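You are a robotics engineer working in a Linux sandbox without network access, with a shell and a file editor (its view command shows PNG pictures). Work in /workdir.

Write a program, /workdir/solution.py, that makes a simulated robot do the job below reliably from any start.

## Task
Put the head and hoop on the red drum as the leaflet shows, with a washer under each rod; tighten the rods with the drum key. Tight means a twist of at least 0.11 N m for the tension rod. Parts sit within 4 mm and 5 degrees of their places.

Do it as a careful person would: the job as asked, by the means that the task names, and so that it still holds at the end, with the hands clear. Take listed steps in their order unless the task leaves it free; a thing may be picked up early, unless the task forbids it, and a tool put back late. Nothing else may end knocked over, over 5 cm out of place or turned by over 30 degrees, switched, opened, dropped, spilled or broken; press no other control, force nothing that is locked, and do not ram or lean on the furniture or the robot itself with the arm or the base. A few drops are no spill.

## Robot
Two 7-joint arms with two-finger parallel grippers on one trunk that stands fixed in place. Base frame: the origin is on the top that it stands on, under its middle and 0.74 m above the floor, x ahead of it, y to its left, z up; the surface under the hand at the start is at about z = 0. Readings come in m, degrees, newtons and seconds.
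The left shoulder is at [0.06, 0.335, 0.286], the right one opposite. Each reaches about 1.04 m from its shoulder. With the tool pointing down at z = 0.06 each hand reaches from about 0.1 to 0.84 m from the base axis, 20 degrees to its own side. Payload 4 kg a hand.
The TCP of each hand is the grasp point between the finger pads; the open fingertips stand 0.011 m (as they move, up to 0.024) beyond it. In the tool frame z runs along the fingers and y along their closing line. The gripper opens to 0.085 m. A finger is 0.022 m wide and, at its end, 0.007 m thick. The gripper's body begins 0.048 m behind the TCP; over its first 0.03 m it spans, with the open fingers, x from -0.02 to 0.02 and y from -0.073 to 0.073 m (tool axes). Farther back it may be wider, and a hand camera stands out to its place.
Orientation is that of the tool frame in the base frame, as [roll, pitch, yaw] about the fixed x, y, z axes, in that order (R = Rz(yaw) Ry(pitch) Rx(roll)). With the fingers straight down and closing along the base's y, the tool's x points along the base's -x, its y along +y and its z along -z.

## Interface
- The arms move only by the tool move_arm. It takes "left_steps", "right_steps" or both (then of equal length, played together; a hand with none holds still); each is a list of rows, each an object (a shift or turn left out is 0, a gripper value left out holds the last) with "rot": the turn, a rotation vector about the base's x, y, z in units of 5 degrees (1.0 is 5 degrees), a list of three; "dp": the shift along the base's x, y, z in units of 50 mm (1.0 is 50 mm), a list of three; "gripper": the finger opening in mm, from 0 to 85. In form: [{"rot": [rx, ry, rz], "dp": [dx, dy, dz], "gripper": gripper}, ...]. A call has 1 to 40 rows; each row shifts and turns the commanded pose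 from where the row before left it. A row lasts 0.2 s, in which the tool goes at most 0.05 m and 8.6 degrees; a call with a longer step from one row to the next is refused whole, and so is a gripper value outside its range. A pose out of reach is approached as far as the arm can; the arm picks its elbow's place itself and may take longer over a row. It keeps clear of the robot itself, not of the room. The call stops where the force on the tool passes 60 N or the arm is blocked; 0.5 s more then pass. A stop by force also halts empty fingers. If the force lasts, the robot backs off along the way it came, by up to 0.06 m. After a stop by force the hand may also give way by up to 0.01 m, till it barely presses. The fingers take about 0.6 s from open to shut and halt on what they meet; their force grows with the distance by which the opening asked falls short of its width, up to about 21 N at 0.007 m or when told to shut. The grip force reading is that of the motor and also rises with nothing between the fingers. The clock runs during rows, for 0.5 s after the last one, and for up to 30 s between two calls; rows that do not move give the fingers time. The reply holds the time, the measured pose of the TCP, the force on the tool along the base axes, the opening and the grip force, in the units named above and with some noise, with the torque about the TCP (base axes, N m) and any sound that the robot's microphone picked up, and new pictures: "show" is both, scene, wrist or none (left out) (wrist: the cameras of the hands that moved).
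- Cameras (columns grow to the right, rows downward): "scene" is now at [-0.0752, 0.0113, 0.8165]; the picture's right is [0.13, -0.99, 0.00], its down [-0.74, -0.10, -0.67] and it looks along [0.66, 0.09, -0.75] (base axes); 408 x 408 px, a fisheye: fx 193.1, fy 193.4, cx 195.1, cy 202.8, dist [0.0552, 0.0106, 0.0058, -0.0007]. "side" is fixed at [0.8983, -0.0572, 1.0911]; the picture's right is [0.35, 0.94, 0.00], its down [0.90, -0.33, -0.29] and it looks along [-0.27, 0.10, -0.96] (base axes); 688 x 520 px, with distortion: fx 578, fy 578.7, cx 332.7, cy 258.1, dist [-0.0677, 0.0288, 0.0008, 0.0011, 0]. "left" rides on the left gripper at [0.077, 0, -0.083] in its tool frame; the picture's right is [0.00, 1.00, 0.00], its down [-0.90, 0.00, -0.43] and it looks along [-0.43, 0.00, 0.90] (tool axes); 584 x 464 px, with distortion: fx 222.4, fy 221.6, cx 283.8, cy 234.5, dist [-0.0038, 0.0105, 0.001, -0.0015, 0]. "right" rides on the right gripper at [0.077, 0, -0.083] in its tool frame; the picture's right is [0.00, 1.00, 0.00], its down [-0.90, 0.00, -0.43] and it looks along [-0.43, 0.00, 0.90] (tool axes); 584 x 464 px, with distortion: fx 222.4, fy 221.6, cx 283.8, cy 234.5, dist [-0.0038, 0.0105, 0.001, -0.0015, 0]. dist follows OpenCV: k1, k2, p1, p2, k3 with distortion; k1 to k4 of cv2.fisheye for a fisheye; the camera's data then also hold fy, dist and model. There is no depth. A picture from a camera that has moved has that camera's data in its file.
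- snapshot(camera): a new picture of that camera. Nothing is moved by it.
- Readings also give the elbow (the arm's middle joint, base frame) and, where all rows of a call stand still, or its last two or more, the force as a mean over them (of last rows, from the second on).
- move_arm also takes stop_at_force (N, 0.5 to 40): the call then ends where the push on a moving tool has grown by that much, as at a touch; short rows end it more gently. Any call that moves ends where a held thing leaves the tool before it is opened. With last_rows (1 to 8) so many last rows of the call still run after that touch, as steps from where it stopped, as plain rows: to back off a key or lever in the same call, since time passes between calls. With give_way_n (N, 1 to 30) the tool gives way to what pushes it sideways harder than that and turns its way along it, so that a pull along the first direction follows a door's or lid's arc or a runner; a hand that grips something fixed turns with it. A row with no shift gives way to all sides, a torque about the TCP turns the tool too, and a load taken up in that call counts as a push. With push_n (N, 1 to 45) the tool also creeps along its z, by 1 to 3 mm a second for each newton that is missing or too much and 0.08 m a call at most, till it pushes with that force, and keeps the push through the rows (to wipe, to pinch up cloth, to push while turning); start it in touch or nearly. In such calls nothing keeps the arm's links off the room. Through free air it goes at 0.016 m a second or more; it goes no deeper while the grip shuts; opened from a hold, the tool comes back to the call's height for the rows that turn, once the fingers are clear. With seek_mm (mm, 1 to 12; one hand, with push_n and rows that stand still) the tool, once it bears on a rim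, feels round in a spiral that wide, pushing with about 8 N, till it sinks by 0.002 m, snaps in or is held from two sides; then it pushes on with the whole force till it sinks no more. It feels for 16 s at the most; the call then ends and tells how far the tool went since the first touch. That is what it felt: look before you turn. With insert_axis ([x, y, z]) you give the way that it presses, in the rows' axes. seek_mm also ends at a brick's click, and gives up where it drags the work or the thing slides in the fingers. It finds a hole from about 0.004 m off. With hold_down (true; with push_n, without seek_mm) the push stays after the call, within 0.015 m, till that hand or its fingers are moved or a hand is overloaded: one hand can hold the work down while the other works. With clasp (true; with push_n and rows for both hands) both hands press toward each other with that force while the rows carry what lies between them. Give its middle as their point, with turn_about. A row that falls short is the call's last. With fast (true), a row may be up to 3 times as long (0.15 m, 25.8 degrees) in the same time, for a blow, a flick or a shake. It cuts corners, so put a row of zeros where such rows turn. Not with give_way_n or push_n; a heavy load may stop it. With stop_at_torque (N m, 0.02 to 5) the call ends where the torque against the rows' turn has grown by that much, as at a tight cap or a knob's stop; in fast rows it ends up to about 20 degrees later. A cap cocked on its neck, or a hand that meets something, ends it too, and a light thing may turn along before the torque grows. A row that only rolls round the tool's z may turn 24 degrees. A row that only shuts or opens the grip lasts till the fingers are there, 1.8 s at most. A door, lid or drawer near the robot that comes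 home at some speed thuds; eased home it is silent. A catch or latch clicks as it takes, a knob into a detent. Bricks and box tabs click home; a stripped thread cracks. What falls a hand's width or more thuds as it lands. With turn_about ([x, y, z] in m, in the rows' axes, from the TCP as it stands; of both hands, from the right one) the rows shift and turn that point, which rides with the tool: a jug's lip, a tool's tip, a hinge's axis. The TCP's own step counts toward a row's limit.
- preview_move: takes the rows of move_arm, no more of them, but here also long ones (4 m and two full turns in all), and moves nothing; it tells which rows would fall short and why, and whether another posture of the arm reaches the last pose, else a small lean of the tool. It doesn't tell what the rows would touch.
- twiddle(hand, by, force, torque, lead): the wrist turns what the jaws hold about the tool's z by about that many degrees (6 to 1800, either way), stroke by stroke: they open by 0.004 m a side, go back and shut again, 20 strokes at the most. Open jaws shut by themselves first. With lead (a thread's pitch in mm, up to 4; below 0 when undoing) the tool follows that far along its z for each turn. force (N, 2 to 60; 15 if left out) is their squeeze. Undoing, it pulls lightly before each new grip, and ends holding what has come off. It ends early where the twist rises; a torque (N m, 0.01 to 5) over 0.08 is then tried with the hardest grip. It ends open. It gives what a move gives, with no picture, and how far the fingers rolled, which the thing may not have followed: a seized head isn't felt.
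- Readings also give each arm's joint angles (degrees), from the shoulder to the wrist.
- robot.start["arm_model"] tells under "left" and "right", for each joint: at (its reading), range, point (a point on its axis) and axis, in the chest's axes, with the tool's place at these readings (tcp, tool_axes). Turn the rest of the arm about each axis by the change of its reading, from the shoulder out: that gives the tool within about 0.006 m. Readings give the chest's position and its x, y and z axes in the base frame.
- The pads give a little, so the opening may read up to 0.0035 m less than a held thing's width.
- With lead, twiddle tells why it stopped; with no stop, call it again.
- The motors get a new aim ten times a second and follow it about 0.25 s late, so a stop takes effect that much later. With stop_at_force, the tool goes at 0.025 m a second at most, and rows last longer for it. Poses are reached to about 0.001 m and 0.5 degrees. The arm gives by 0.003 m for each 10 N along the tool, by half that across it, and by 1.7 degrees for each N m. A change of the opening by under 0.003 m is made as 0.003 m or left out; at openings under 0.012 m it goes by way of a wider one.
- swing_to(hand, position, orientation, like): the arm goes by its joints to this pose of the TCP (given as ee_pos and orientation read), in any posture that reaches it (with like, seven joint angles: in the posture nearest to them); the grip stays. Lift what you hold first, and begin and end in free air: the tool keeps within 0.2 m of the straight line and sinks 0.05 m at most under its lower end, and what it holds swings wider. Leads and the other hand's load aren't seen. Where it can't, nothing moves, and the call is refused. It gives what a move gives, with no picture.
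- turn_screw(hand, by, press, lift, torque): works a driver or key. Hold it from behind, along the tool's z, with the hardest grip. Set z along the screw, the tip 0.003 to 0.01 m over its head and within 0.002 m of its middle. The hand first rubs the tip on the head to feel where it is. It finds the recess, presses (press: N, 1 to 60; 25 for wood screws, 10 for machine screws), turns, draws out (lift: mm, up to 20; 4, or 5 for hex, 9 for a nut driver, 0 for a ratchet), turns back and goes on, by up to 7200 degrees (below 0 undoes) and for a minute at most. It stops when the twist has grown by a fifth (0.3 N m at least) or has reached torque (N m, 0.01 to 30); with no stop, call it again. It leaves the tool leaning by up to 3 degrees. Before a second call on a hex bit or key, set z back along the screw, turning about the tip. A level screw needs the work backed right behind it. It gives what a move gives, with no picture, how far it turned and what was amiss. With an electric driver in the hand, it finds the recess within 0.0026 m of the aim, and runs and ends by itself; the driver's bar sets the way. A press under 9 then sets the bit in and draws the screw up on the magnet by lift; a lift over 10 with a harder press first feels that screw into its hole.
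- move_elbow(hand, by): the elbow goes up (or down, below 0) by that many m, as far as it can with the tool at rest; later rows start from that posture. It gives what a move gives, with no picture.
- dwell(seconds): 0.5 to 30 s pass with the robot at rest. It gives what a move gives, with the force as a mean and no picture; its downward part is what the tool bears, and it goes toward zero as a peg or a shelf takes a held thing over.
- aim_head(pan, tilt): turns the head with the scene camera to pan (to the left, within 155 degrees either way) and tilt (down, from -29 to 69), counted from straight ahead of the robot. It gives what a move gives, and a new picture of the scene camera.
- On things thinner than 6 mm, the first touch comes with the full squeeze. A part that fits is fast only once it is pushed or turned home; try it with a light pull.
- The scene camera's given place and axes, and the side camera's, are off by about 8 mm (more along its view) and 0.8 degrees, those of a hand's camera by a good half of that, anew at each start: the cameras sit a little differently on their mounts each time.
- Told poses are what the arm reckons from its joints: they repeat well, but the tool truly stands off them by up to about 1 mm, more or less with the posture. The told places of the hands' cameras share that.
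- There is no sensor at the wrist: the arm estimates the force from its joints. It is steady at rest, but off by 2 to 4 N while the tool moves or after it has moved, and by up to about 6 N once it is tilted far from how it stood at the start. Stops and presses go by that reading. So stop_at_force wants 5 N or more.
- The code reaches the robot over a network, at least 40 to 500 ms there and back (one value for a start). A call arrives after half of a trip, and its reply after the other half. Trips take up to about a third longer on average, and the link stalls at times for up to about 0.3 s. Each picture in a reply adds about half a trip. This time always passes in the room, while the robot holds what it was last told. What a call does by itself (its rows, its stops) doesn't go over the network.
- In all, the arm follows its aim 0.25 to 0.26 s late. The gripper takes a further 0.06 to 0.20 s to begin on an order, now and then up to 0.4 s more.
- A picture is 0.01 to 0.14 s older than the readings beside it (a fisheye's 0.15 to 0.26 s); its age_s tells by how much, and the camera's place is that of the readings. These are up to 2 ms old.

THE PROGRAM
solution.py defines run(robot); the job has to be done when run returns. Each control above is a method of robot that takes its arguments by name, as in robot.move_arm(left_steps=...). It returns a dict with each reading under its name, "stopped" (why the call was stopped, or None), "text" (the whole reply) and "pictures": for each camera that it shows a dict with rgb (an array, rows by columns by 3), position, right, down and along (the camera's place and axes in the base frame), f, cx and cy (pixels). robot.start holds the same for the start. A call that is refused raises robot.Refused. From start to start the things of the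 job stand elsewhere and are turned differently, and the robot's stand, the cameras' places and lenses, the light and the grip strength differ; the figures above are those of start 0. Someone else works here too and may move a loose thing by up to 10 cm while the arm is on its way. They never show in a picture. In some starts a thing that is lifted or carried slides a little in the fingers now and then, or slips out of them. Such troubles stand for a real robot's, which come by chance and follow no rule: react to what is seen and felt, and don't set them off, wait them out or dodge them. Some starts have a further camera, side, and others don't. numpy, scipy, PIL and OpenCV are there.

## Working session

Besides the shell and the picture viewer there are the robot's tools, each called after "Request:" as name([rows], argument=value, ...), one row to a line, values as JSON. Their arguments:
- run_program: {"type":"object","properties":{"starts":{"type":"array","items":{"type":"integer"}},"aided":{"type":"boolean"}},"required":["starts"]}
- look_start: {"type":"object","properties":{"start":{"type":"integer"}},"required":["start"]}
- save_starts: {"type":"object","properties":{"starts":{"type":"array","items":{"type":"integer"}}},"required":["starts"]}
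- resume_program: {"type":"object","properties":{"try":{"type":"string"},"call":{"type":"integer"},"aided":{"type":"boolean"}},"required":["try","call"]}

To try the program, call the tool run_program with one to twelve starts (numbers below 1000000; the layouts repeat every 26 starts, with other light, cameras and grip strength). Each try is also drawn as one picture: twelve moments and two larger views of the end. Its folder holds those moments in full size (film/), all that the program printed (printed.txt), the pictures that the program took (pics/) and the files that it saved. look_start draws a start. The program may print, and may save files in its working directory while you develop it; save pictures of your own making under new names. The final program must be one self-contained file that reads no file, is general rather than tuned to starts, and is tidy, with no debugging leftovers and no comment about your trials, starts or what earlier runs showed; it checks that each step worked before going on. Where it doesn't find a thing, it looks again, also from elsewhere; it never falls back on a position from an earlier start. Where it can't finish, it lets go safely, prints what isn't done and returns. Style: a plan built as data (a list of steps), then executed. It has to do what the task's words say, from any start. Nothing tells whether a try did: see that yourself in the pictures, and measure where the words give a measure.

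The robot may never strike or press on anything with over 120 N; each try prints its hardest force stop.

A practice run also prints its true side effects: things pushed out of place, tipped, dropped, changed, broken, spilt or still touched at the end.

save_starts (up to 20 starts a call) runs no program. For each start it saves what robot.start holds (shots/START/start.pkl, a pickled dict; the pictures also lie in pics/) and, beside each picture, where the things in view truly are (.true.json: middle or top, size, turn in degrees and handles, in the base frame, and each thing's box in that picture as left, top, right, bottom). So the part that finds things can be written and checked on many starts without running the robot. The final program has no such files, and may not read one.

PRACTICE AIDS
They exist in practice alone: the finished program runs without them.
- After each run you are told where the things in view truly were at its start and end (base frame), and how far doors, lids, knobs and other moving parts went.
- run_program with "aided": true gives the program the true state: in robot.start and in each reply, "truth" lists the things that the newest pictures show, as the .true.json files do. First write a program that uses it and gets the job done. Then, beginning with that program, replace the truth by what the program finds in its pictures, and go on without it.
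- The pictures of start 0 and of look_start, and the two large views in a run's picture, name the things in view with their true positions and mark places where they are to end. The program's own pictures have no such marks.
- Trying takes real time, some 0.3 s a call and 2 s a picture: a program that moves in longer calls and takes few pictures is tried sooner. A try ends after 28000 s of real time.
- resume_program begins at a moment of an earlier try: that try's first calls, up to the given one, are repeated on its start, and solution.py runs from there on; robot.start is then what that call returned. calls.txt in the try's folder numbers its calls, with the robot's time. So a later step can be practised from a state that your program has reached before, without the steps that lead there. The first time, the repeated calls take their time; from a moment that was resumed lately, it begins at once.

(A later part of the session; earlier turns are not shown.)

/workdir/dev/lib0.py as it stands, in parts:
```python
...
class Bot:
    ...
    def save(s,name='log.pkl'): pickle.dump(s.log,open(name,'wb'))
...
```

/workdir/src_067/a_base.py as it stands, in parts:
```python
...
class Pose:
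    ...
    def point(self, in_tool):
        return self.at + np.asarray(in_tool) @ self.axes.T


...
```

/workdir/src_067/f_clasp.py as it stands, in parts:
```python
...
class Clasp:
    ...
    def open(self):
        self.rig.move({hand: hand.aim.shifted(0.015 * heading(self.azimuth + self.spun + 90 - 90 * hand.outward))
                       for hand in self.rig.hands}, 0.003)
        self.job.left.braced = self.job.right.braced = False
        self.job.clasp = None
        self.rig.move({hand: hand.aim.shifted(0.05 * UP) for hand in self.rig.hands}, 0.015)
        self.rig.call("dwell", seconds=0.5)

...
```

```bash
cd /workdir && cat src/i_lost.py
```

```text
# ---------------------------------------------------------------- a part that has slipped from the fingers

SHANK, SHAFT = 0.0057, 0.0024
TABLE_END = 0.06  # how far the table goes on behind the rack
KNOWN_BY = {WASHER.name: 0.8, ROD.name: 0.45, KEY.name: 0.55}  # the least match of a loose part's outline
MEETING = np.array([0.50, 0.0, 0.26])  # where one hand passes a part to the other


def whole_key(eye):
    return np.vstack([key_shape(eye), post(eye, SHANK, 0.0, KEY_TALL - KEY_WING[2])[14:]])


def whole_rod(eye):
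    radius, z = ROD_COLLAR
    return np.vstack([post(eye, SHAFT, 0.0, z - 0.003)[28:], arc(radius, z - 0.0018, 12), arc(radius, z, 12),
                      post(eye, 0.003, z, ROD_LONG)[14:]])


@dataclass
class Grip:
    """Fingers at a point (x, z) of a part, closing along one of its axes or at a slant, which turns the part."""
    point: tuple
    line: int
    width: float
    slant: float = 0.0

    @property
    def opening(self):
        return self.width + 0.014 + 2 * FINGER_HALF * np.tan(np.radians(abs(self.slant)))


@dataclass
class Rest:
    """A way in which a loose part comes to rest."""
    shape: object
    tall: float
    tilt: tuple  # its turn from upright, a rotation vector
    middle: float  # the height of its middle
    tips: float  # the height at which fingertips pinch it
    grips: list  # the first is the surest
    steady: bool = True  # whether it can be taken for use as it lies


RESTS = {
    WASHER.name: [Rest(washer_shape, WASHER_TALL, (0, 0, 0), 0.009, 0.0075, [Grip((0, 0), k, WASHER.width) for k in (0, 1)])],
    ROD.name: [Rest(whole_rod, ROD_LONG, (0, 0, 0), 0.030, ROD.grip, [Grip((0, 0), k, ROD.width) for k in (0, 1)]),
               Rest(whole_rod, ROD_LONG, (87, 0, 0), 0.004, 0.0008,
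                    [Grip((0, z), 0, 2 * SHAFT, slant) for z in (0.028, 0.036, 0.016) for slant in (0, 25, -25, 45, -45, 60, -60)]
                    + [Grip((0, 0.030), 2, ROD_LONG)]),
               Rest(whole_rod, ROD_LONG, (125, 0, 0), 0.019, 0.007,
                    [Grip((0, 0.040), 0, 2 * SHAFT, slant) for slant in (0, 25, -25)], False)],
    KEY.name: [Rest(whole_key, KEY_TALL, (0, 0, 0), 0.020, KEY.grip, [Grip((x, 0), 1, KEY.width) for x in (0.0, 0.018, -0.018)]),
               Rest(whole_key, KEY_TALL, (99, 0, 0), 0.0073, 0.0015,
                    [Grip((0, 0.008), 0, 2 * SHANK), Grip((0, 0.035), 0, KEY_WING[0]), Grip((0, 0.020), 2, KEY_TALL),
                     *(Grip((x, 0.0325), 2, KEY_WING[2]) for x in (0.020, -0.020))]),
               Rest(whole_key, KEY_TALL, (0, 53, 0), 0.0165, 0.030,
                    [Grip((-0.008, 0.0325), 1, KEY.width, slant) for slant in (0, 30, -30)], False)],
}


@dataclass
class Loose:
    """A part that rests on the table, on the rack or on the head's skin."""
    rest: Rest
    floor: float
    pose: Pose

    @property
    def middle(self):
        return self.pose.point(self.rest.tall / 2 * UP)

    def outline(self, view):
        outline = self.rest.shape((view.eye - self.pose.at) @ self.pose.axes)
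        return np.hstack([self.pose.point(outline[:, :3]), outline[:, 3:] @ self.pose.axes.T])


class Backdrop(View):
    """What a view shows of a bare level surface, where bright metal stands out as fine detail."""

    def __init__(self, job, view, floor):
        super().__init__(view.picture, view.pose, view.opening, view.mount)
        if floor == SKIN:
            bare = self.covered(arc(SHELL_RADIUS, SKIN, centre=job.drum.at))
            bare *= self.covered(placed(arc(*HOOP_INNER_TOP), level(job.drum.at, HOOP_SEAT)))
        else:
            bodies = [np.vstack([arc(radius, z, 48, centre=foot) for z in (floor, top)])
                      for foot, radius, top in job.posts() if top > floor]
            bodies += [np.vstack([job.leaflet_face + shift for shift in 0.007 * heading(np.arange(45, 360, 90))])]
            table = grid((job.rack.at[0] + TABLE_END - 0.3, self.eye[1]), 0.3, 0.05)
            rack = np.vstack([arc(2 * RACK_HALF, RACK_TOP, centre=job.slot(along)) for along in RACK_ENDS])
            bare = self.covered(rack if floor else table) * (1 - np.max([self.covered(body) for body in bodies], 0))
        self.open_sight = cv2.erode(self.open_sight * bare, np.ones((5, 5), np.uint8))
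        plain = cv2.medianBlur(np.ascontiguousarray(view.picture["rgb"]), 11)
        fine = np.minimum(abs(cv2.GaussianBlur(np.log((self.rgb + 50) / (plain + 50.0)), (0, 0), 0.6).mean(2)), 0.11)
        fine = np.maximum(fine - 2 * np.median(fine) - 0.008, 0).astype(np.float32) * self.open_sight
        marks = [placed(RING, job.ring), *(arc(WASHER_BORE, RACK_TOP, 12, centre=job.slot(RACK_PITCH * k)) for k in range(8))]
        cv2.polylines(fine, [np.round(self.project(mark[:, :3])).astype(np.int32) for mark in marks], True, 0.0, 3)
        self.floor, self.detail = floor, 14 * cv2.GaussianBlur(fine, (0, 0), 1.4)

    def covered(self, points):
        hull = cv2.convexHull(self.project(points[:, :3]).astype(np.int32))
        return cv2.fillConvexPoly(np.zeros_like(self.open_sight), hull, 1.0)

    def edges(self, outline, blur=0.7):
        return super().edges(outline, blur) + sample(self.detail, self.project(outline[..., :3]))

    def explained(self, outline):
        """How much of the picture an outline accounts for; what it claims in vain counts against it."""
        _, apart = np.unique(np.round(self.project(outline[:, :3]) / 3), axis=0, return_index=True)
        return (self.edges(outline[apart]) - 0.25).sum()

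    def specks(self):
        """The places below the camera that show the most fine detail, each with how much."""
        points, found = grid(self.eye, 0.16, 0.002, self.floor), []
        busy = sample(self.detail, self.project(points)).reshape(161, 161)
        busy = cv2.GaussianBlur(busy, (0, 0), 6.0).ravel()
        while len(found) < 3 and busy.max() > 0.08:
            found.append((busy.max(), points[busy.argmax()]))
            busy[np.linalg.norm(points - found[-1][1], axis=1) < 0.045] = 0
        return found


def fit_rest(views, rest, place):
    """The likeliest pose, in one way of resting, of a part at about a place."""
    def loose(values):
        axes = turn(values[2] * UP) @ turn(rest.tilt)
        return Loose(rest, place[2], pose_with(rest.tall / 2 * UP, place + level(values, rest.middle), axes))

    def model(values, view):
        return loose(values).outline(view)

    def merit(values):
        return sum(view.explained(model(values, view)) for view in views)
    guesses = [np.r_[search(views, model((0, 0, yaw), views[0])[::2], grid((0, 0), 0.026, 0.002), 1.5)[0][:2], yaw]
               for yaw in range(0, 360 if any(rest.tilt) else 180, 10)]
    fits = [fit(views, model, guess, (0.001, 0.001, 2.0))[0] for guess in sorted(guesses, key=merit)[-4:]]
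    return loose(max(fits, key=merit))


def identify(views, part, place):
    """A loose part at about a place; None if it is not there."""
    loose = max((fit_rest(views, rest, place) for rest in RESTS[part.name]),
                key=lambda loose: sum(view.explained(loose.outline(view)) for view in views))
    return loose if np.mean([view.edges(loose.outline(view)).mean() for view in views]) > KNOWN_BY[part.name] else None


def look_down(job, hand, eye, swing, floor):
    """A view straight down from `eye`, with the hand raised and turned as far as it needs for room."""
    def option(up, more):
        pose = viewpoint(eye + up * UP, bearing(eye - hand.shoulder) + swing + more)
        gap, spare = job.gaps(pose.point(gripper_points(WIDE_OPEN))).min(), hand.spare_reach(pose)
        return min(gap, REACH - FOLDED - spare, 0.02) - 0.02 * up - 0.00002 * abs(more), pose
    _, pose = max((option(*choice) for choice in product(np.arange(0.0, 0.2, 0.02), (0, 90, -90, 180))), key=lambda option: option[0])
    return Backdrop(job, job.alone(hand).look_from(pose, CRUISE, WIDE_OPEN), floor)


def likely_places(job):
    """The specks on the head's skin, on the table round the drum and on the rack, the plainest first."""
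    over_rack = level(job.slot(0.21), 0.28) + 0.03 * heading(0)
    over_table = [level(job.drum.at, 0.30) + 0.16 * heading(a) for a in (-120, -60, 0, 60, 120)]
    over_table.insert(3, over_rack)
    for eyes, floor, most in (([level(job.drum.at, 0.33)], SKIN, 2), (over_table, 0.0, 5), ([over_rack], RACK_TOP, 2)):
        specks = [speck for eye in eyes for speck in look_down(job, job.on_side(eye), eye, 0.0, floor).specks()]
        places = []
        for _, place in sorted(specks, key=lambda speck: -speck[0]):
            if all(norm(place - other) > 0.025 for other in places):
                places.append(place)
        yield from places[:most]


def find_loose(job, part):
    """Take a closer look at every likely place, from two sides that the drum does not block."""
    for place in likely_places(job):
        hand, floor = job.on_side(place), place[2]
        free = bearing(place - job.drum.at) + 180 * (floor == SKIN)
        eyes = [level(place, 0.24 + floor / 2) + 0.045 * heading(free + a) for a in (65, -65)]
        loose = identify([look_down(job, hand, eye, swing, floor) for eye, swing in zip(eyes, (35, -35))], part, place)
        if loose is not None:
            return loose
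    raise Trouble(f"the {part.name} was not found")


class Pinch:
    """A loose part, picked up any way that the room round it allows."""

    def __init__(self, job, loose, hands, grips, leans):
        self.job, self.loose = job, loose
        ease, self.hand, self.grip, tool = max((self.option(*choice) for choice in product(hands, grips, (90, -90), leans)),
                                                key=lambda option: option[0])
        if ease < -0.003:
            raise Trouble("there is no room to pick a loose part up")
        hand = job.alone(self.hand)
        hand.travel(tool.shifted(0.02 * UP), CRUISE, self.grip.opening)
        hand.settle(tool.shifted(0.008 * UP), fingertip(self.grip.width) * UP)
        hand.feel(hand.aim.shifted((tool.at[2] - hand.pose.at[2]) * UP))
        hand.grip(0.0)
        self.tool, job.pinch = hand.pose, self
        hand.rise(0.03)
        self.check()

    def option(self, hand, grip, swing, lean):
        """How easy a grip is, with the hand, the grip and the tool's pose."""
        job, loose, (x, z) = self.job, self.loose, grip.point
        side = bearing(loose.pose.axes[:, grip.line]) + grip.slant + swing
        low_corner = (0.007 * np.sign(lean), 0.0, fingertip(grip.width))
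        tool = pose_with(low_corner, loose.pose.point((x, 0.0, z)), tool_axes(side, lean, side))
        tool = tool.shifted((loose.floor + loose.rest.tips - tool.point(gripper_points(grip.width))[:, 2].min()) * UP)
        hull = tool.point(gripper_points(grip.opening))
        inside_hoop = HOOP_INNER_TOP[0] - np.linalg.norm((hull - job.drum.at)[:, :2], axis=1)
        gap = np.maximum(job.gaps(hull), inside_hoop if loose.floor == SKIN else -1).min()
        ease = min(gap, hand.spare_reach(tool.shifted(0.03 * UP)), 0.006)
        return ease - 0.00003 * (abs(lean) + abs(grip.slant)) - 0.0001 * norm(tool.at - hand.shoulder), hand, grip, tool

    def holds(self):
        return self.hand.opening > 0.002

    def check(self):
        if not self.holds():
            raise Trouble("a loose part is not in the fingers")

    def carry(self, axes, foot, height):
        """Bring the part to a pose."""
        part = self.loose.pose
        goal = pose_with((part.at - self.tool.at) @ self.tool.axes, foot, axes @ part.axes.T @ self.tool.axes)
        self.job.alone(self.hand).travel(goal, height)
        self.check()

    def lay_on_head(self):
        """Put the part down on the middle of the skin; one that stood on edge is tipped, so that it falls flat."""
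        hand, loose, job = self.hand, self.loose, self.job
        axes = turn(-30 * hand.outward * bool(loose.rest.tilt[1]) * heading(0)) @ turn(-self.tool.side * UP) @ loose.pose.axes
        self.carry(axes, level(job.drum.at, SKIN + loose.rest.middle + 0.02) - axes[:, 2] * loose.rest.tall / 2, CRUISE)
        hand.feel(hand.aim.shifted(-0.0195 * UP))
        hand.grip(hand.opening + 0.014)
        job.pinch = None
        hand.rise(0.04)

    def pass_to(self, taker, part):
        """Hold the part upright from the side, for the other hand to take from above."""
        giver, yaw = self.hand, 90 - 80 * self.hand.outward
        if abs(giver.opening - self.grip.width) > 0.0025:
            raise Trouble(f"the {part.name} sits askew in the fingers")
        self.carry(turn(yaw * UP), MEETING, 0.3)
        foot = giver.pose.point((self.loose.pose.at - self.tool.at) @ self.tool.axes) + 0.0015 * UP
        taker.travel(part.pose(foot + 0.022 * UP, wrap(yaw, 180)), 0.3, part.opening)
        if seize(self.job, taker, part, foot, wrap(yaw, 180)) is not None:
            self.job.pinch = None
            giver.grip(0.03)
            giver.move(giver.aim.shifted(-0.06 * giver.aim.axes[:, 2]), 0.015)
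            giver.park()
        return self.job.held


def retrieve(job, part, hand):
    """Find a part that is not at its place and get it into a hand, by way of the head's skin, where there is room."""
    for _ in range(3):
        loose = find_loose(job, part)
        rest, other = loose.rest, job.right if hand is job.left else job.left
        if norm(level(loose.middle - job.drum.at)) > 0.06 or not rest.steady:
            Pinch(job, loose, job.rig.hands, rest.grips, (0, 10, -10, 20, -20, 30, -30)).lay_on_head()
        elif rest.tilt[0]:
            Pinch(job, loose, [other], rest.grips[:1], [0]).pass_to(hand, part)
            break
        else:
            side = wrap(bearing(loose.pose.axes[:, 0]), 180)
            take(job, job.alone(hand), part, rest.shape, Spot(loose.pose.at, side), side)
            break
    if job.held is None:
        raise Trouble(f"the {part.name} could not be picked up")
    return job.held
```

```bash
cd /workdir && cat runs/067_start85/printed.txt | tail -40; ls runs/067_start85/pics | wc -l; ls runs/067_start85/pics | tr '\n' ' '; cat sheet.py
```

```text
put washer 3 on its ear: a part slipped from the fingers
put washer 3 on its ear: a part slipped from the fingers
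put washer 3 on its ear: a part slipped from the fingers
put washer 3 on its ear: a part slipped from the fingers
Not done: put washer 3 on its ear; put washer 4 on its ear; put rod 1 into its lug; put rod 2 into its lug; put rod 3 into its lug; put rod 4 into its lug; run rod 1 down; run rod 2 down; run rod 3 down; run rod 4 down; tighten rod 4; tighten rod 2; tighten rod 1; tighten rod 3; put the key back; move the hands clear
252
000_left.json 000_left.png 000_right.json 000_right.png 000_scene.json 000_scene.png 000_side.json 000_side.png 005_right.json 005_right.png 007_right.json 007_right.png 010_right.json 010_right.png 012_right.json 012_right.png 015_right.json 015_right.png 017_right.json 017_right.png 020_right.json 020_right.png 022_right.json 022_right.png 025_right.json 025_right.png 027_right.json 027_right.png 030_right.json 030_right.png 032_right.json 032_right.png 035_right.json 035_right.png 037_right.json 037_right.png 042_right.json 042_right.png 057_right.json 057_right.png 059_right.json 059_right.png 065_right.json 065_right.png 069_left.json 069_left.png 072_left.json 072_left.png 074_left.json 074_left.png 076_left.json 076_left.png 079_left.json 079_left.png 081_left.json 081_left.png 083_left.json 083_left.png 086_left.json 086_left.png 088_left.json 088_left.png 091_left.json 091_left.png 093_left.json 093_left.png 096_left.json 096_left.png 100_left.json 100_left.png 101_right.json 101_right.png 118_left.json 118_left.png 119_right.json 119_right.png 121_left.json 121_left.png 122_right.json 122_right.png 128_left.json 128_left.png 129_right.json 129_right.png 133_right.json 133_right.png 139_right.json 139_right.png 142_right.json 142_right.png 150_right.json 150_right.png 153_right.json 153_right.png 161_right.json 161_right.png 163_right.json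 163_right.png 169_right.json 169_right.png 172_right.json 172_right.png 184_right.json 184_right.png 186_right.json 186_right.png 188_right.json 188_right.png 190_right.json 190_right.png 193_right.json 193_right.png 195_right.json 195_right.png 197_right.json 197_right.png 209_left.json 209_left.png 211_left.json 211_left.png 221_right.json 221_right.png 223_right.json 223_right.png 226_right.json 226_right.png 228_right.json 228_right.png 230_right.json 230_right.png 232_right.json 232_right.png 235_left.json 235_left.png 238_left.json 238_left.png 240_left.json 240_left.png 243_right.json 243_right.png 245_right.json 245_right.png 249_left.json 249_left.png 251_left.json 251_left.png 253_left.json 253_left.png 257_right.json 257_right.png 259_right.json 259_right.png 270_right.json 270_right.png 272_right.json 272_right.png 274_right.json 274_right.png 276_right.json 276_right.png 278_right.json 278_right.png 281_right.json 281_right.png 283_right.json 283_right.png 293_left.json 293_left.png 295_left.json 295_left.png 307_right.json 307_right.png 309_right.json 309_right.png 311_right.json 311_right.png 314_right.json 314_right.png 316_right.json 316_right.png 318_right.json 318_right.png 321_left.json 321_left.png 323_left.json 323_left.png 325_left.json 325_left.png 329_right.json 329_right.png 331_right.json 331_right.png 334_left.json 334_left.png 336_left.json 336_left.png 339_right.json 339_right.png 342_right.json 342_right.png 345_left.json 345_left.png 348_right.json 348_right.png 350_right.json 350_right.png 362_right.json 362_right.png 364_right.json 364_right.png 366_right.json 366_right.png 368_right.json 368_right.png 371_right.json 371_right.png 373_right.json 373_right.png 375_right.json 375_right.png 384_left.json 384_left.png 386_left.json 386_left.png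 397_right.json 397_right.png 399_right.json 399_right.png 401_right.json 401_right.png 403_right.json 403_right.png 406_left.json 406_left.png 408_left.json 408_left.png 410_left.json 410_left.png 414_right.json 414_right.png 416_right.json 416_right.png 419_left.json 419_left.png 421_left.json 421_left.png 423_left.json 423_left.png 426_right.json 426_right.png 429_right.json 429_right.png import sys,glob,os
from PIL import Image,ImageDraw
run,out=sys.argv[1],sys.argv[2]; lo,hi=int(sys.argv[3]),int(sys.argv[4])
crop=eval(sys.argv[5]) if len(sys.argv)>5 else (142,100,442,340)
cols=int(sys.argv[6]) if len(sys.argv)>6 else 5
z=float(sys.argv[7]) if len(sys.argv)>7 else 1
fs=[f for f in sorted(glob.glob(f'runs/{run}/pics/*.png'),key=lambda f:int(os.path.basename(f).split('_')[0])) if lo<=int(os.path.basename(f).split('_')[0])<=hi]
w,h=int((crop[2]-crop[0])*z),int((crop[3]-crop[1])*z)
S=Image.new('RGB',(w*cols,h*(-(-len(fs)//cols))))
for i,f in enumerate(fs):
    im=Image.open(f).convert('RGB').crop(crop).resize((w,h),Image.BICUBIC); ImageDraw.Draw(im).text((3,3),os.path.basename(f),fill=(255,255,0)); S.paste(im,(w*(i%cols),h*(i//cols)))
S.save(out)
```

```bash
cd /workdir && cat src/g_small.py
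```

```text
# ---------------------------------------------------------------- washers and rods
# A shape gives a part's outline, about the middle of its foot, as seen from an eye in the part's axes.

EAR_EDGE = np.vstack([arc(0.0107, -0.003, 20, -58, 58),
                      *(segment((0.006, 0.0089 * s, -0.003), (-0.007, 0.0184 * s, -0.003), 10) for s in (1, -1))])
WASHER_TRIES = [(ahead, 0.0, 0.0) for ahead in (0.0, 0.002, -0.002, 0.004, -0.004)]
WASHER_PLAY = 0.0015  # how far a rod can stand off the middle of an ear's hole


def washer_shape(eye):
    return np.vstack([post(eye, WASHER_RADIUS, 0.0, WASHER_TALL), arc(WASHER_BORE, WASHER_TALL - 0.001, 14)])


def rod_shape(eye):
    corners = ROD_SQUARE / np.sqrt(2) * heading(np.arange(45, 406, 90)) + ROD_LONG * UP
    return np.vstack([arc(*ROD_COLLAR, 28), *(segment(a, b, 4) for a, b in zip(corners, corners[1:]))])


def key_shape(eye):
    return block(eye, KEY_WING, KEY_TALL, 0.003)


def bare_ear(eye):
    return np.vstack([EAR_EDGE, arc(0.0040, -0.0015, 20)])


def washer_on_ear(eye):
    return np.vstack([EAR_EDGE, washer_shape(eye)])


def racked_rod(eye):
    edges = [segment((x, -0.025, RACK_TOP), (x, 0.025, RACK_TOP), 14) for x in (-RACK_HALF, RACK_HALF)]
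    holes = [arc(0.0033, RACK_TOP, 12, centre=(0.0, y)) for y in (-RACK_PITCH, 0.0, RACK_PITCH)]
    return np.vstack([rod_shape(eye), *edges, *holes])


def rack_end(eye):
    """The top of the rack, about the foot of the key's peg."""
    end = RACK_ENDS[1] - KEY_SLOT
    return np.vstack([*(segment((x, -0.04, 0.0), (x, end, 0.0), 20) for x in (-RACK_HALF, RACK_HALF)),
                      segment((-RACK_HALF, end, 0.0), (RACK_HALF, end, 0.0), 24)])


def racked_key(eye):
    return np.vstack([key_shape(eye), rack_end(eye)])


def over_ear(shape, spot, station):
    """The shape of a part that stands at a lug, with the washer and the ear below its head."""
    below = placed(np.vstack([EAR_EDGE, arc(WASHER_RADIUS, WASHER_TALL, 28)]), (EAR_SEAT - spot.at[2]) * UP, station - spot.yaw)
    return lambda eye: np.vstack([shape(eye), below])


def best_place(views, shape, guess, reach):
    """Where near a guess, and at its height, a small thing's outline fits best; and the match."""
    outlines = {view: guess.put(shape(turn(-guess.yaw * UP) @ (view.eye - guess.at))) for view in views}
    shift, = search(views, outlines[views[0]], grid((0.0, 0.0), reach, 0.0005), 1.0)
    shift, match = fit(views, lambda values, view: placed(outlines[view], level(values)), shift[:2], (0.0005, 0.0005), (0.7,))
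    return Spot(guess.at + level(shift), guess.yaw), match


def locate(views, shape, guess, reach=0.005, least=0.25):
    """A small thing near a guess; None if it is not there."""
    found, match = best_place(views, shape, guess, reach)
    return found if match > least else None


@dataclass
class Part:
    """A kind of small part, and how the fingers take it."""
    name: str
    racked: object  # its shape in the rack
    slots: tuple  # its places along the rack
    foot: float  # the height of its foot there
    grip: float  # the height of the fingertips over its foot
    inset: float  # how far from the middle of the pads it is held
    lean: float
    opening: float
    width: float

    def pose(self, foot, side):
        tip = np.array([-self.inset, 0.0, fingertip(self.width)])
        return pose_with(tip, foot + self.grip * UP, tool_axes(side, self.lean, side + 180))

    def home(self, job, index=0):
        return Spot(level(job.slot(self.slots[index]), self.foot), job.rack.yaw)


WASHER = Part("washer", washer_shape, tuple(RACK_PITCH * np.arange(4)), RACK_TOP, 0.0025, 0.0045, 10.0, 0.026, 0.0142)
ROD = Part("rod", racked_rod, tuple(RACK_PITCH * np.arange(4, 8)), 0.0, 0.0523, 0.003, 10.0, 0.020, 0.0053)
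KEY = Part("key", racked_key, (KEY_SLOT,), RACK_TOP, 0.027, 0.0, 0.0, 0.024, 0.007)


@dataclass
class Rod:
    """A rod in its lug: its foot, the heading of its head's flats, and how far it has been turned in."""
    at: np.ndarray
    yaw: float
    turned: float = 0.0

    @property
    def socket(self):
        """Where the key's foot is when it is on this rod."""
        return self.at + (ROD_LONG - KEY_SOCKET) * UP


class Grasp:
    """A small part between the fingers of a hand."""

    def __init__(self, hand, part, foot):
        self.hand, self.part = hand, part
        self.tip = (foot - hand.pose.at) @ hand.pose.axes * (1, 0, 1)

    def pose(self, foot, side):
        return pose_with(self.tip, foot, self.part.pose(foot, side).axes)

    @property
    def foot(self):
        return self.hand.pose.point(self.tip)

    def holds(self):
        return -0.002 < self.hand.opening - self.part.width < 0.003

    def check(self):
        if not self.holds():
            raise Trouble(f"the {self.part.name} is no longer in the fingers")

    def survey(self, job, foot, side):
        """Two views of what lies below, with the part's foot carried to a place."""
        views = [job.alone(self.hand).look_from(self.pose(foot - inward * heading(side), side)) for inward in (0.022, 0.0)]
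        self.check()
        return views

    def aim_at(self, foot, side):
        self.hand.settle(self.pose(foot, side), self.tip)

    def lower(self, z, force=6.0):
        """Straight down until the part's foot is at this height or touches; give its height."""
        self.hand.feel(self.hand.aim.shifted((z - self.foot[2]) * UP), force)
        self.check()
        return self.foot[2]

    def insert(self, mouth, side, least, most, force, tries):
        """Sink the part's foot in at a mouth; where it meets the edge, lift it and try a little beside."""
        for ahead, aside, twist in tries:
            self.aim_at(mouth + turn(side * UP) @ (ahead, aside, 0.007), side + twist)
            if self.lower(mouth[2] - most, force) < mouth[2] - least:
                return
            self.hand.rise(0.007)
        raise Trouble(f"the {self.part.name} did not go in")

    def firm(self):
        """Whether the part holds the hand still against a slight sway to either side."""
        hand, rest, places = self.hand, self.hand.aim, []
        across = rest.axes[:, 1]
        for sway in (0.002, -0.002):
            hand.rig.play({hand: [rest.shifted(sway * across)] * 3})
            places.append(hand.pose.at @ across)
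        hand.move(rest)
        return places[0] - places[1] < 0.0007

    def regrip(self, foot):
        """Open on the standing part, and shut again with the tool's axis over its foot."""
        hand = self.hand
        hand.grip(self.part.opening)
        hand.rise(0.003)
        pose = self.part.pose(foot, hand.pose.side)
        hand.aim = hand.pose
        hand.move(pose)
        hand.grip(0.0)
        self.tip = (foot - hand.pose.at) @ hand.pose.axes * (1, 0, 1)
        self.check()


def room(job, hand, part, foot, side, drum=True):
    """How much clearance and reach a hand has to spare when it holds a part at a place."""
    pose = part.pose(foot, side)
    body = gripper_points(part.opening)
    gap = job.gaps(pose.point(body[body[:, 2] < -0.01]), drum).min()
    return min(gap, hand.spare_reach(pose.shifted(0.03 * UP)))


def room_at_lug(job, hand, part, index):
    foot = job.lug(index, EAR_SEAT if part is WASHER else EAR_SEAT + WASHER_TALL)
    return room(job, hand, part, foot, job.station(index), drum=False)


def hand_for_lug(job, part, index):
    return max(job.rig.hands, key=lambda hand: room_at_lug(job, hand, part, index))


def seize(job, hand, part, foot, side):
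    """Come down on a standing part and shut the fingers on it; None if they don't get it."""
    pose = part.pose(foot, side)
    if norm(level(pose.at - hand.aim.at)) > 0.01:
        hand.travel(pose.shifted(0.022 * UP), CRUISE, part.opening)
    hand.settle(pose.shifted(0.008 * UP), (foot - pose.at) @ pose.axes)
    hand.feel(hand.aim.shifted((pose.at[2] - hand.pose.at[2]) * UP))
    hand.grip(0.0)
    if (grasp := Grasp(hand, part, foot)).holds():
        job.held = grasp
    else:
        hand.grip(part.opening)
        hand.rise(0.022)
    return job.held


def take(job, hand, part, shape, guess, side):
    """Look and feel for a part that should stand at a place, and take hold of it; None if it is not there."""
    hover = part.pose(guess.at + 0.022 * UP, side)
    found = locate([hand.look_from(hover, CRUISE, part.opening)], shape, guess, 0.0035)
    if found is None:
        found = locate([hand.look_from(hover.shifted(0.015 * UP - 0.05 * heading(side)), 0.0)], shape, guess, 0.008, 0.3)
    return seize(job, hand, part, (found or guess).at, side)


def fetch(job, part, index):
    """A part from the rack, else from its lug or wherever it has fallen, in the hand that has the most room."""
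    home = part.home(job, index)

    def ease(hand, side):
        return (min(room(job, hand, part, home.at, side), room_at_lug(job, hand, part, index), 0.02)
                - 0.00002 * abs(side) + 0.01 * hand.spare_reach(part.pose(home.at, side)))
    hand, side = max(product(job.rig.hands, home.yaw + np.array([0, 90, -90])), key=lambda pair: ease(*pair))
    if grasp := take(job, job.alone(hand), part, part.racked, home, side):
        hand.rise(RACK_TOP + 0.014 - part.foot, 0.006)
        grasp.check()
        return grasp
    shape, z = (washer_shape, EAR_SEAT) if part is WASHER else (rod_shape, LUG_TOP)
    hand, fallen = hand_for_lug(job, part, index), Spot(job.lug(index, z), job.station(index))
    return take(job, job.alone(hand), part, shape, fallen, fallen.yaw) or retrieve(job, part, hand)


def let_go(job, rise=0.03):
    hand = job.held.hand
    hand.grip(job.held.part.width + 0.011)
    job.held = None
    hand.rise(rise)


def washer_sits(job, hand, index):
    """Whether a washer is on its ear. A dark bare ear looks much like one, so in doubt the fingers feel for it."""
    ear = Spot(job.lug(index, EAR_SEAT), job.station(index))
    pose = Pose(ear.at + 0.052 * UP + 0.02 * heading(ear.yaw), tool_axes(ear.yaw, WASHER.lean, ear.yaw + 180))
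    views = [job.alone(hand).look_from(pose, CRUISE, 0.04)]
    (washer, covered), (_, bare) = (best_place(views, shape, ear, 0.006) for shape in (washer_on_ear, bare_ear))
    if covered < max(bare - 0.02, 0.40):
        if seize(job, hand, WASHER, washer.at, ear.yaw) is None:
            return False
        let_go(job)
    job.washers[index] = washer
    return True


def put_washer(job, index):
    side, seat, grasp = job.station(index), job.lug(index, EAR_SEAT), job.held or fetch(job, WASHER, index)
    ear = locate(grasp.survey(job, seat + 0.035 * UP, side), bare_ear, Spot(seat, side), 0.006, 0.22)
    if ear is None:
        raise Trouble("an ear of the hoop was not found")
    grasp.aim_at(ear.at + 0.009 * UP, side)
    grasp.lower(EAR_SEAT + 0.0005)
    let_go(job)
    if not washer_sits(job, grasp.hand, index):
        raise Trouble("a washer does not sit on its ear")


def thread_rod(grasp, axis, side, swing):
    """Push a rod down along an axis, its tip swung a little off it; tell whether the lug's thread took it."""
    hand, along = grasp.hand, (swing - ROD.grip * UP) / norm(swing - ROD.grip * UP)
    axes = turn(np.degrees(np.cross(-UP, along))) @ ROD.pose(axis, side).axes
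    hand.settle(pose_with(grasp.tip, level(axis + swing, LUG_TOP + 0.006), axes), grasp.tip)
    unloaded = hand.read("contact_force")[2]
    stopped = hand.feel(hand.aim.shifted((grasp.foot[2] - ROD_SEAT + 0.002) * along), 8.0)
    grasp.check()
    if stopped and hand.read("contact_force")[2] <= unloaded:
        return False  # the tip has bounced off the lug's mouth, where a sway would shake the drum
    return grasp.firm() or grasp.firm()


def feed_rod(job, grasp, index):
    """Pass a rod down through its washer until the lug's thread takes it."""
    side, washer = job.station(index), job.washers[index]
    washer = locate(grasp.survey(job, washer.at + (WASHER_TALL + 0.025) * UP, side), washer_on_ear, washer, 0.004, 0.17)
    if washer is None:
        raise Trouble("a washer was not found on its ear")
    grasp.insert(washer.at + WASHER_TALL * UP, side, 0.008, 0.030, 6.0, WASHER_TRIES)
    toward = level(job.lug(index) - washer.at)
    axis = washer.at + toward * min(0.55, WASHER_PLAY / norm(toward))
    for swing in [np.zeros(3), *0.0025 * heading(bearing(toward) + np.array([0, 72, -72, 144, -144]))]:
        if thread_rod(grasp, axis, side, swing):
            return
        grasp.hand.rise(LUG_TOP + 0.005 - grasp.foot[2], 0.004)
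    grasp.aim_at(level(washer.at, LUG_TOP + 0.008), side)
    raise Trouble("a rod does not go into its lug")


def put_rod(job, index):
    """Put a rod in, after seeing to it that its washer is still there."""
    if job.held is None:
        bare = not washer_sits(job, hand_for_lug(job, ROD, index), index)
    else:
        bare = job.held.part is WASHER
    if bare:
        put_washer(job, index)
    grasp = job.held or fetch(job, ROD, index)
    if norm(grasp.foot - job.lug(index, LUG_TOP)) > 0.01 or not grasp.firm():
        feed_rod(job, grasp, index)
    by_corners = grasp.hand.opening > ROD.width + 0.0015
    job.rods[index] = Rod(level(grasp.foot, ROD_SEAT), job.station(index) + 45 * by_corners)
    let_go(job)
```

```bash
cd /workdir && mkdir -p v && python3 sheet.py 067_start85 v/a.png 255 296 "(92,60,492,400)" 4 1.0 && sed -n 255,300p runs/067_start85/calls.txt | cut -c1-220
```

```text
255 470.6 s move_arm
256 470.7 s snapshot
257 472.6 s move_arm
258 474.0 s move_arm
259 475.2 s move_arm
260 476.4 s move_arm
261 478.0 s move_arm
262 479.0 s move_arm
263 480.2 s move_arm
264 481.4 s move_arm
265 486.6 s move_arm
266 489.6 s move_arm
267 489.7 s snapshot
268 492.8 s move_arm
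269 492.9 s snapshot
270 497.2 s move_arm
271 497.3 s snapshot
272 501.2 s move_arm
273 501.3 s snapshot
274 504.1 s move_arm
275 504.1 s snapshot
276 506.9 s move_arm
277 507.0 s snapshot
278 510.7 s move_arm
279 514.7 s move_arm
280 514.8 s snapshot
281 517.8 s move_arm
282 517.8 s snapshot
283 520.6 s move_arm
284 520.7 s snapshot
285 523.9 s move_arm
286 527.9 s move_arm
287 528.0 s snapshot
288 532.9 s move_arm
289 533.0 s snapshot
290 537.5 s move_arm
291 541.1 s move_arm
292 541.2 s snapshot
293 545.9 s move_arm
294 546.0 s snapshot
295 550.2 s move_arm
296 554.0 s move_arm
297 554.1 s snapshot
298 559.2 s move_arm
299 559.3 s snapshot
300 563.7 s move_arm
```

View /workdir/v/a.png

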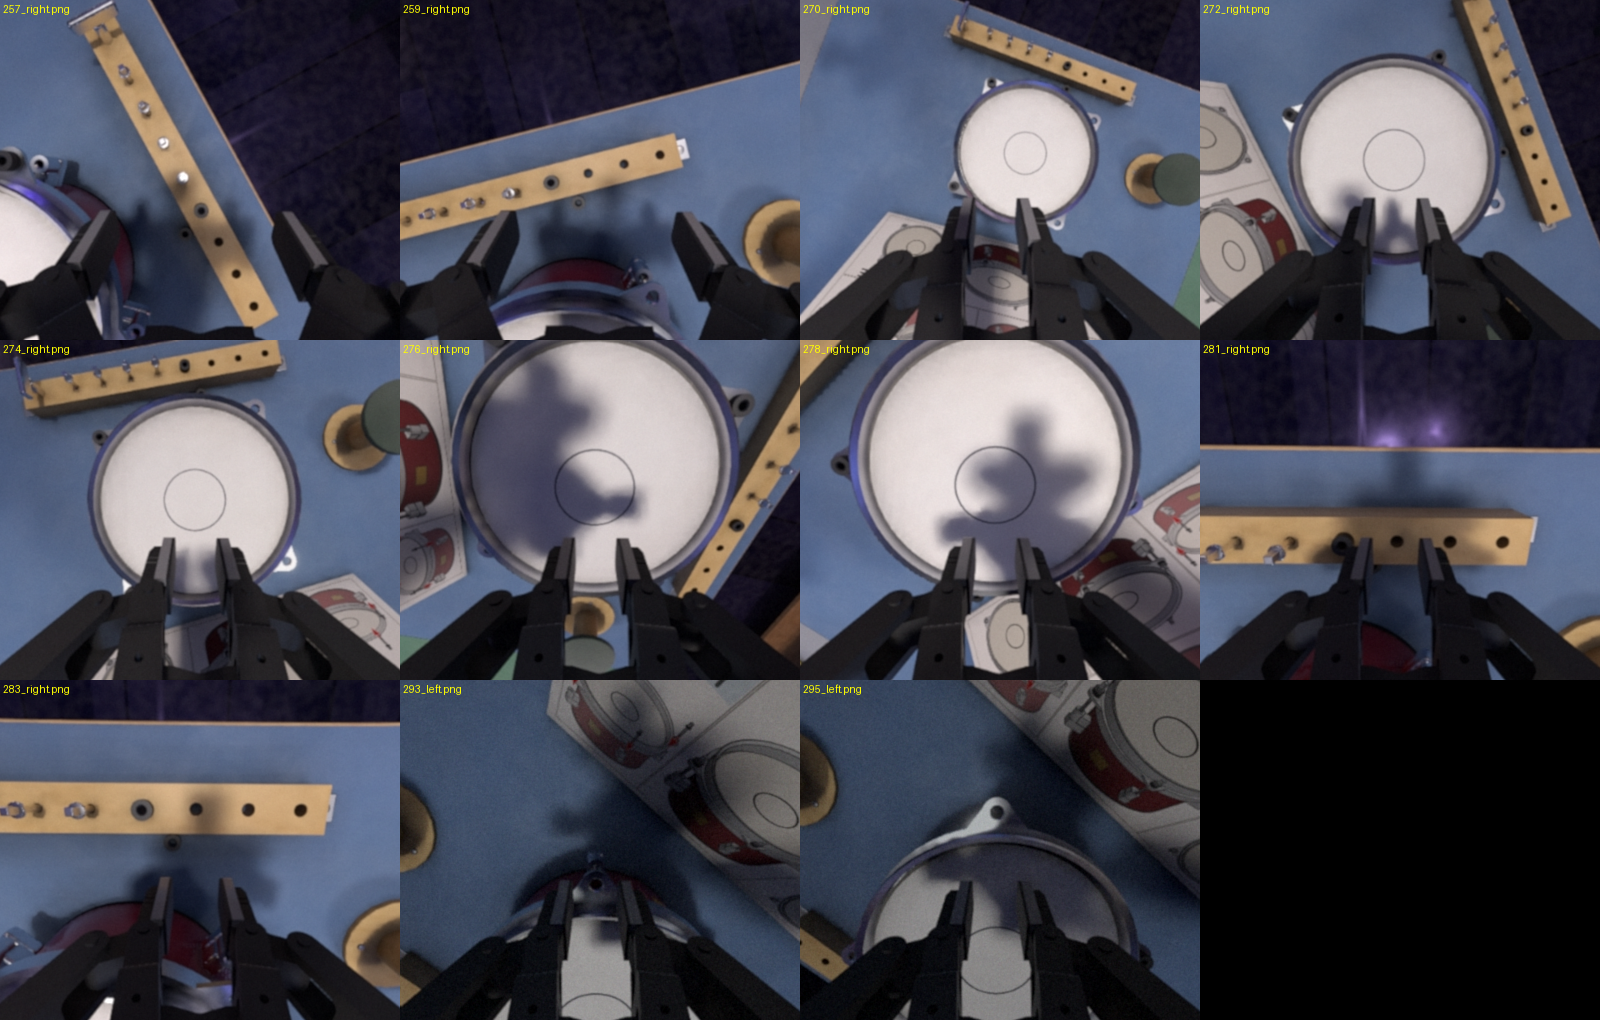

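```bash
cd /workdir && ls runs/067_start85 && python3 - <<'E'
from PIL import Image, ImageDraw
import glob
pts={'257':(277,294),'259':(270,263),'283':(264,222)}
ims=[]
for n,(x,y) in pts.items():
    im=Image.open(f'runs/067_start85/pics/{n}_right.png').convert('RGB').crop((x-25,y-25,x+25,y+25)).resize((400,400),Image.BICUBIC)
    im=im.point(lambda v:min(255,int((v/255)**0.6*255)))
    ims.append(im)
for n in ('348','350','426','429'):
    im=Image.open(f'runs/067_start85/pics/{n}_right.png').convert('RGB').crop((192,170,372,350)).resize((400,400),Image.BICUBIC)
    im=im.point(lambda v:min(255,int((v/255)**0.6*255)))
    ims.append(im)
S=Image.new('RGB',(1600,800))
for i,im in enumerate(ims): S.paste(im,(400*(i%4),400*(i//4)))
S.save('v/b.png')
E
cat src/a_base.py | sed -n 1,140p
```

```text
calls.txt
film
film.png
pics
printed.txt
solution.py
"""Assemble the red drum: head, hoop, four washers, four rods, then tighten with the key.

Lengths are in metres and angles in degrees, in the robot's base frame. Everything is
found with the two hand cameras, by fitting outlines of the parts to the pictures.
"""
from dataclasses import dataclass
from itertools import product

import cv2
import numpy as np
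from scipy.ndimage import gaussian_filter1d
from scipy.optimize import least_squares, minimize
from scipy.spatial.transform import Rotation

UP = np.array([0.0, 0.0, 1.0])

# The robot.
CAMERA_AT, CAMERA_PITCH = np.array([0.077, 0.0, -0.083]), 25.5
FINGER_HALF, WIDE_OPEN = 0.011, 0.085
WRIST, REACH, FOLDED, WRIST_END = 0.309, 0.729, 0.25, 170.0
CRUISE, USUAL_POSTURE = 0.21, [-35, 20, -30, 80, 10, 80, 0]

# Shapes of the parts. A (radius, height) pair is a circular edge, measured from the part's foot.
SHELL_RIM = ((0.1000, 0.0965), (0.0918, 0.0965))
SHELL_RADIUS, SHELL_TOP = 0.100, 0.100
LUG_CIRCLE, LUG_TOP, LUG_RADIUS, LUG_MOUTH = 0.122, 0.063, 0.0082, 0.0038
HEAD_RING, HEAD_LINE, HEAD_TALL, HEAD_RADIUS = 0.0327, 0.0013, 0.0175, 0.1085
STAND_RADIUS, HEAD_ON_STAND, HEAD_SEAT, HOOP_SEAT, HOOP_LOOSE = 0.050, 0.060, 0.084, 0.083, 0.0847
HOOP_LIP, CAUGHT_LIFT, CAUGHT_TILT = (0.1092, 0.0283), 0.005, 2.8
HOOP_INNER_TOP, HOOP_INNER_FOOT = (0.1040, 0.0262), (0.1040, 0.0080)
EAR_TOP, EAR_HOLE, EAR_ROUND = 0.0110, 0.0050, 0.0100
LEAFLET_FACE = np.array([(0.0, -0.21, 0.0), (0.0, 0.21, 0.0), (-0.135, 0.21, 0.265), (-0.135, -0.21, 0.265)])
RACK_TOP, RACK_HALF, RACK_ENDS, RACK_PITCH, KEY_SLOT = 0.030, 0.018, (-0.02, 0.34), 0.038, 0.315
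WASHER_RADIUS, WASHER_TALL, WASHER_BORE = 0.0071, 0.008, 0.0030
ROD_LONG, ROD_SQUARE, ROD_COLLAR, ROD_SEAT, ROD_PITCH = 0.060, 0.0051, (0.00545, 0.051), 0.060, 0.00106
KEY_TALL, KEY_WING, KEY_SOCKET = 0.040, (0.046, 0.007, 0.015), 0.008
EAR_SEAT, SKIN = HOOP_SEAT + EAR_TOP, HEAD_SEAT + HEAD_TALL


class Trouble(Exception):
    """A step did not come out as it should."""


# ---------------------------------------------------------------- geometry

def heading(angle):
    """Level unit vector(s) at this angle from the base's x."""
    a = np.radians(angle)
    return np.stack([np.cos(a), np.sin(a), np.zeros_like(a)], -1)


def bearing(vector):
    return float(np.degrees(np.arctan2(vector[1], vector[0])))


def wrap(angle, period=360.0):
    return (angle + period / 2) % period - period / 2


def norm(vector):
    return float(np.linalg.norm(vector))


def level(point, z=0.0):
    return np.array([point[0], point[1], z])


def turn(rotvec):
    return Rotation.from_rotvec(rotvec, degrees=True).as_matrix()


def rotvec(matrix):
    return Rotation.from_matrix(matrix).as_rotvec(degrees=True)


def tool_axes(camera_side, lean=0.0, toward=0.0):
    """Fingers down, the camera on the side `camera_side`, the wrist leaning `toward` a heading."""
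    return turn(lean * heading(toward + 90)) @ turn(camera_side * UP) @ np.diag([1.0, -1.0, -1.0])


def side_and_lean(axes):
    """The camera's side and the lean (a level rotation vector) of tool axes."""
    across = np.cross(-UP, axes[:, 2])
    lean = across / max(norm(across), 1e-9) * np.degrees(np.arctan2(norm(across), -axes[2, 2]))
    return bearing(turn(-lean) @ axes[:, 0]), lean


@dataclass
class Pose:
    """Place and axes of a tool."""
    at: np.ndarray
    axes: np.ndarray

    @property
    def side(self):
        return side_and_lean(self.axes)[0]

    def shifted(self, shift):
        return Pose(self.at + shift, self.axes)

    def turned(self, angle, about):
        spin = turn(angle * UP)
        return Pose(about + spin @ (self.at - about), spin @ self.axes)

    def point(self, in_tool):
        return self.at + np.asarray(in_tool) @ self.axes.T


def pose_with(in_tool, at, axes):
    """The pose that brings a point of the tool to a place."""
    return Pose(np.asarray(at, float) - axes @ in_tool, axes)


def viewpoint(eye, side, pitch=0.0):
    """The camera at `eye`, looking down, or by `pitch` back toward its fingers."""
    return pose_with(CAMERA_AT, eye, tool_axes(side, pitch - CAMERA_PITCH, side))


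def fingertip(opening):
    """How far the fingertips stand beyond the TCP at this opening."""
    return 0.011 + 0.95 * (np.sqrt(0.05715 ** 2 - (opening / 2 - 0.0049) ** 2) - 0.043)


# An outline is an array of rows (x, y, z, tx, ty, tz): points on edges, with their tangents.

def arc(radius, z, count=90, start=0.0, end=360.0, centre=(0.0, 0.0)):
    angles = start + (end - start) * (np.arange(count) + 0.5) / count
    return np.hstack([level(centre, z) + radius * heading(angles), heading(angles + 90)])


def segment(a, b, count=8):
    a, b = np.array(a, float), np.array(b, float)
    points = a + np.outer((np.arange(count) + 0.5) / count, b - a)
    return np.hstack([points, np.tile((b - a) / norm(b - a), (count, 1))])


def post(eye, radius, low, high):
    """The edges of an upright cylinder, as seen from `eye`."""
    toward = bearing(eye)
    sides = [segment(foot + low * UP, foot + high * UP, int((high - low) / 0.0015))
```

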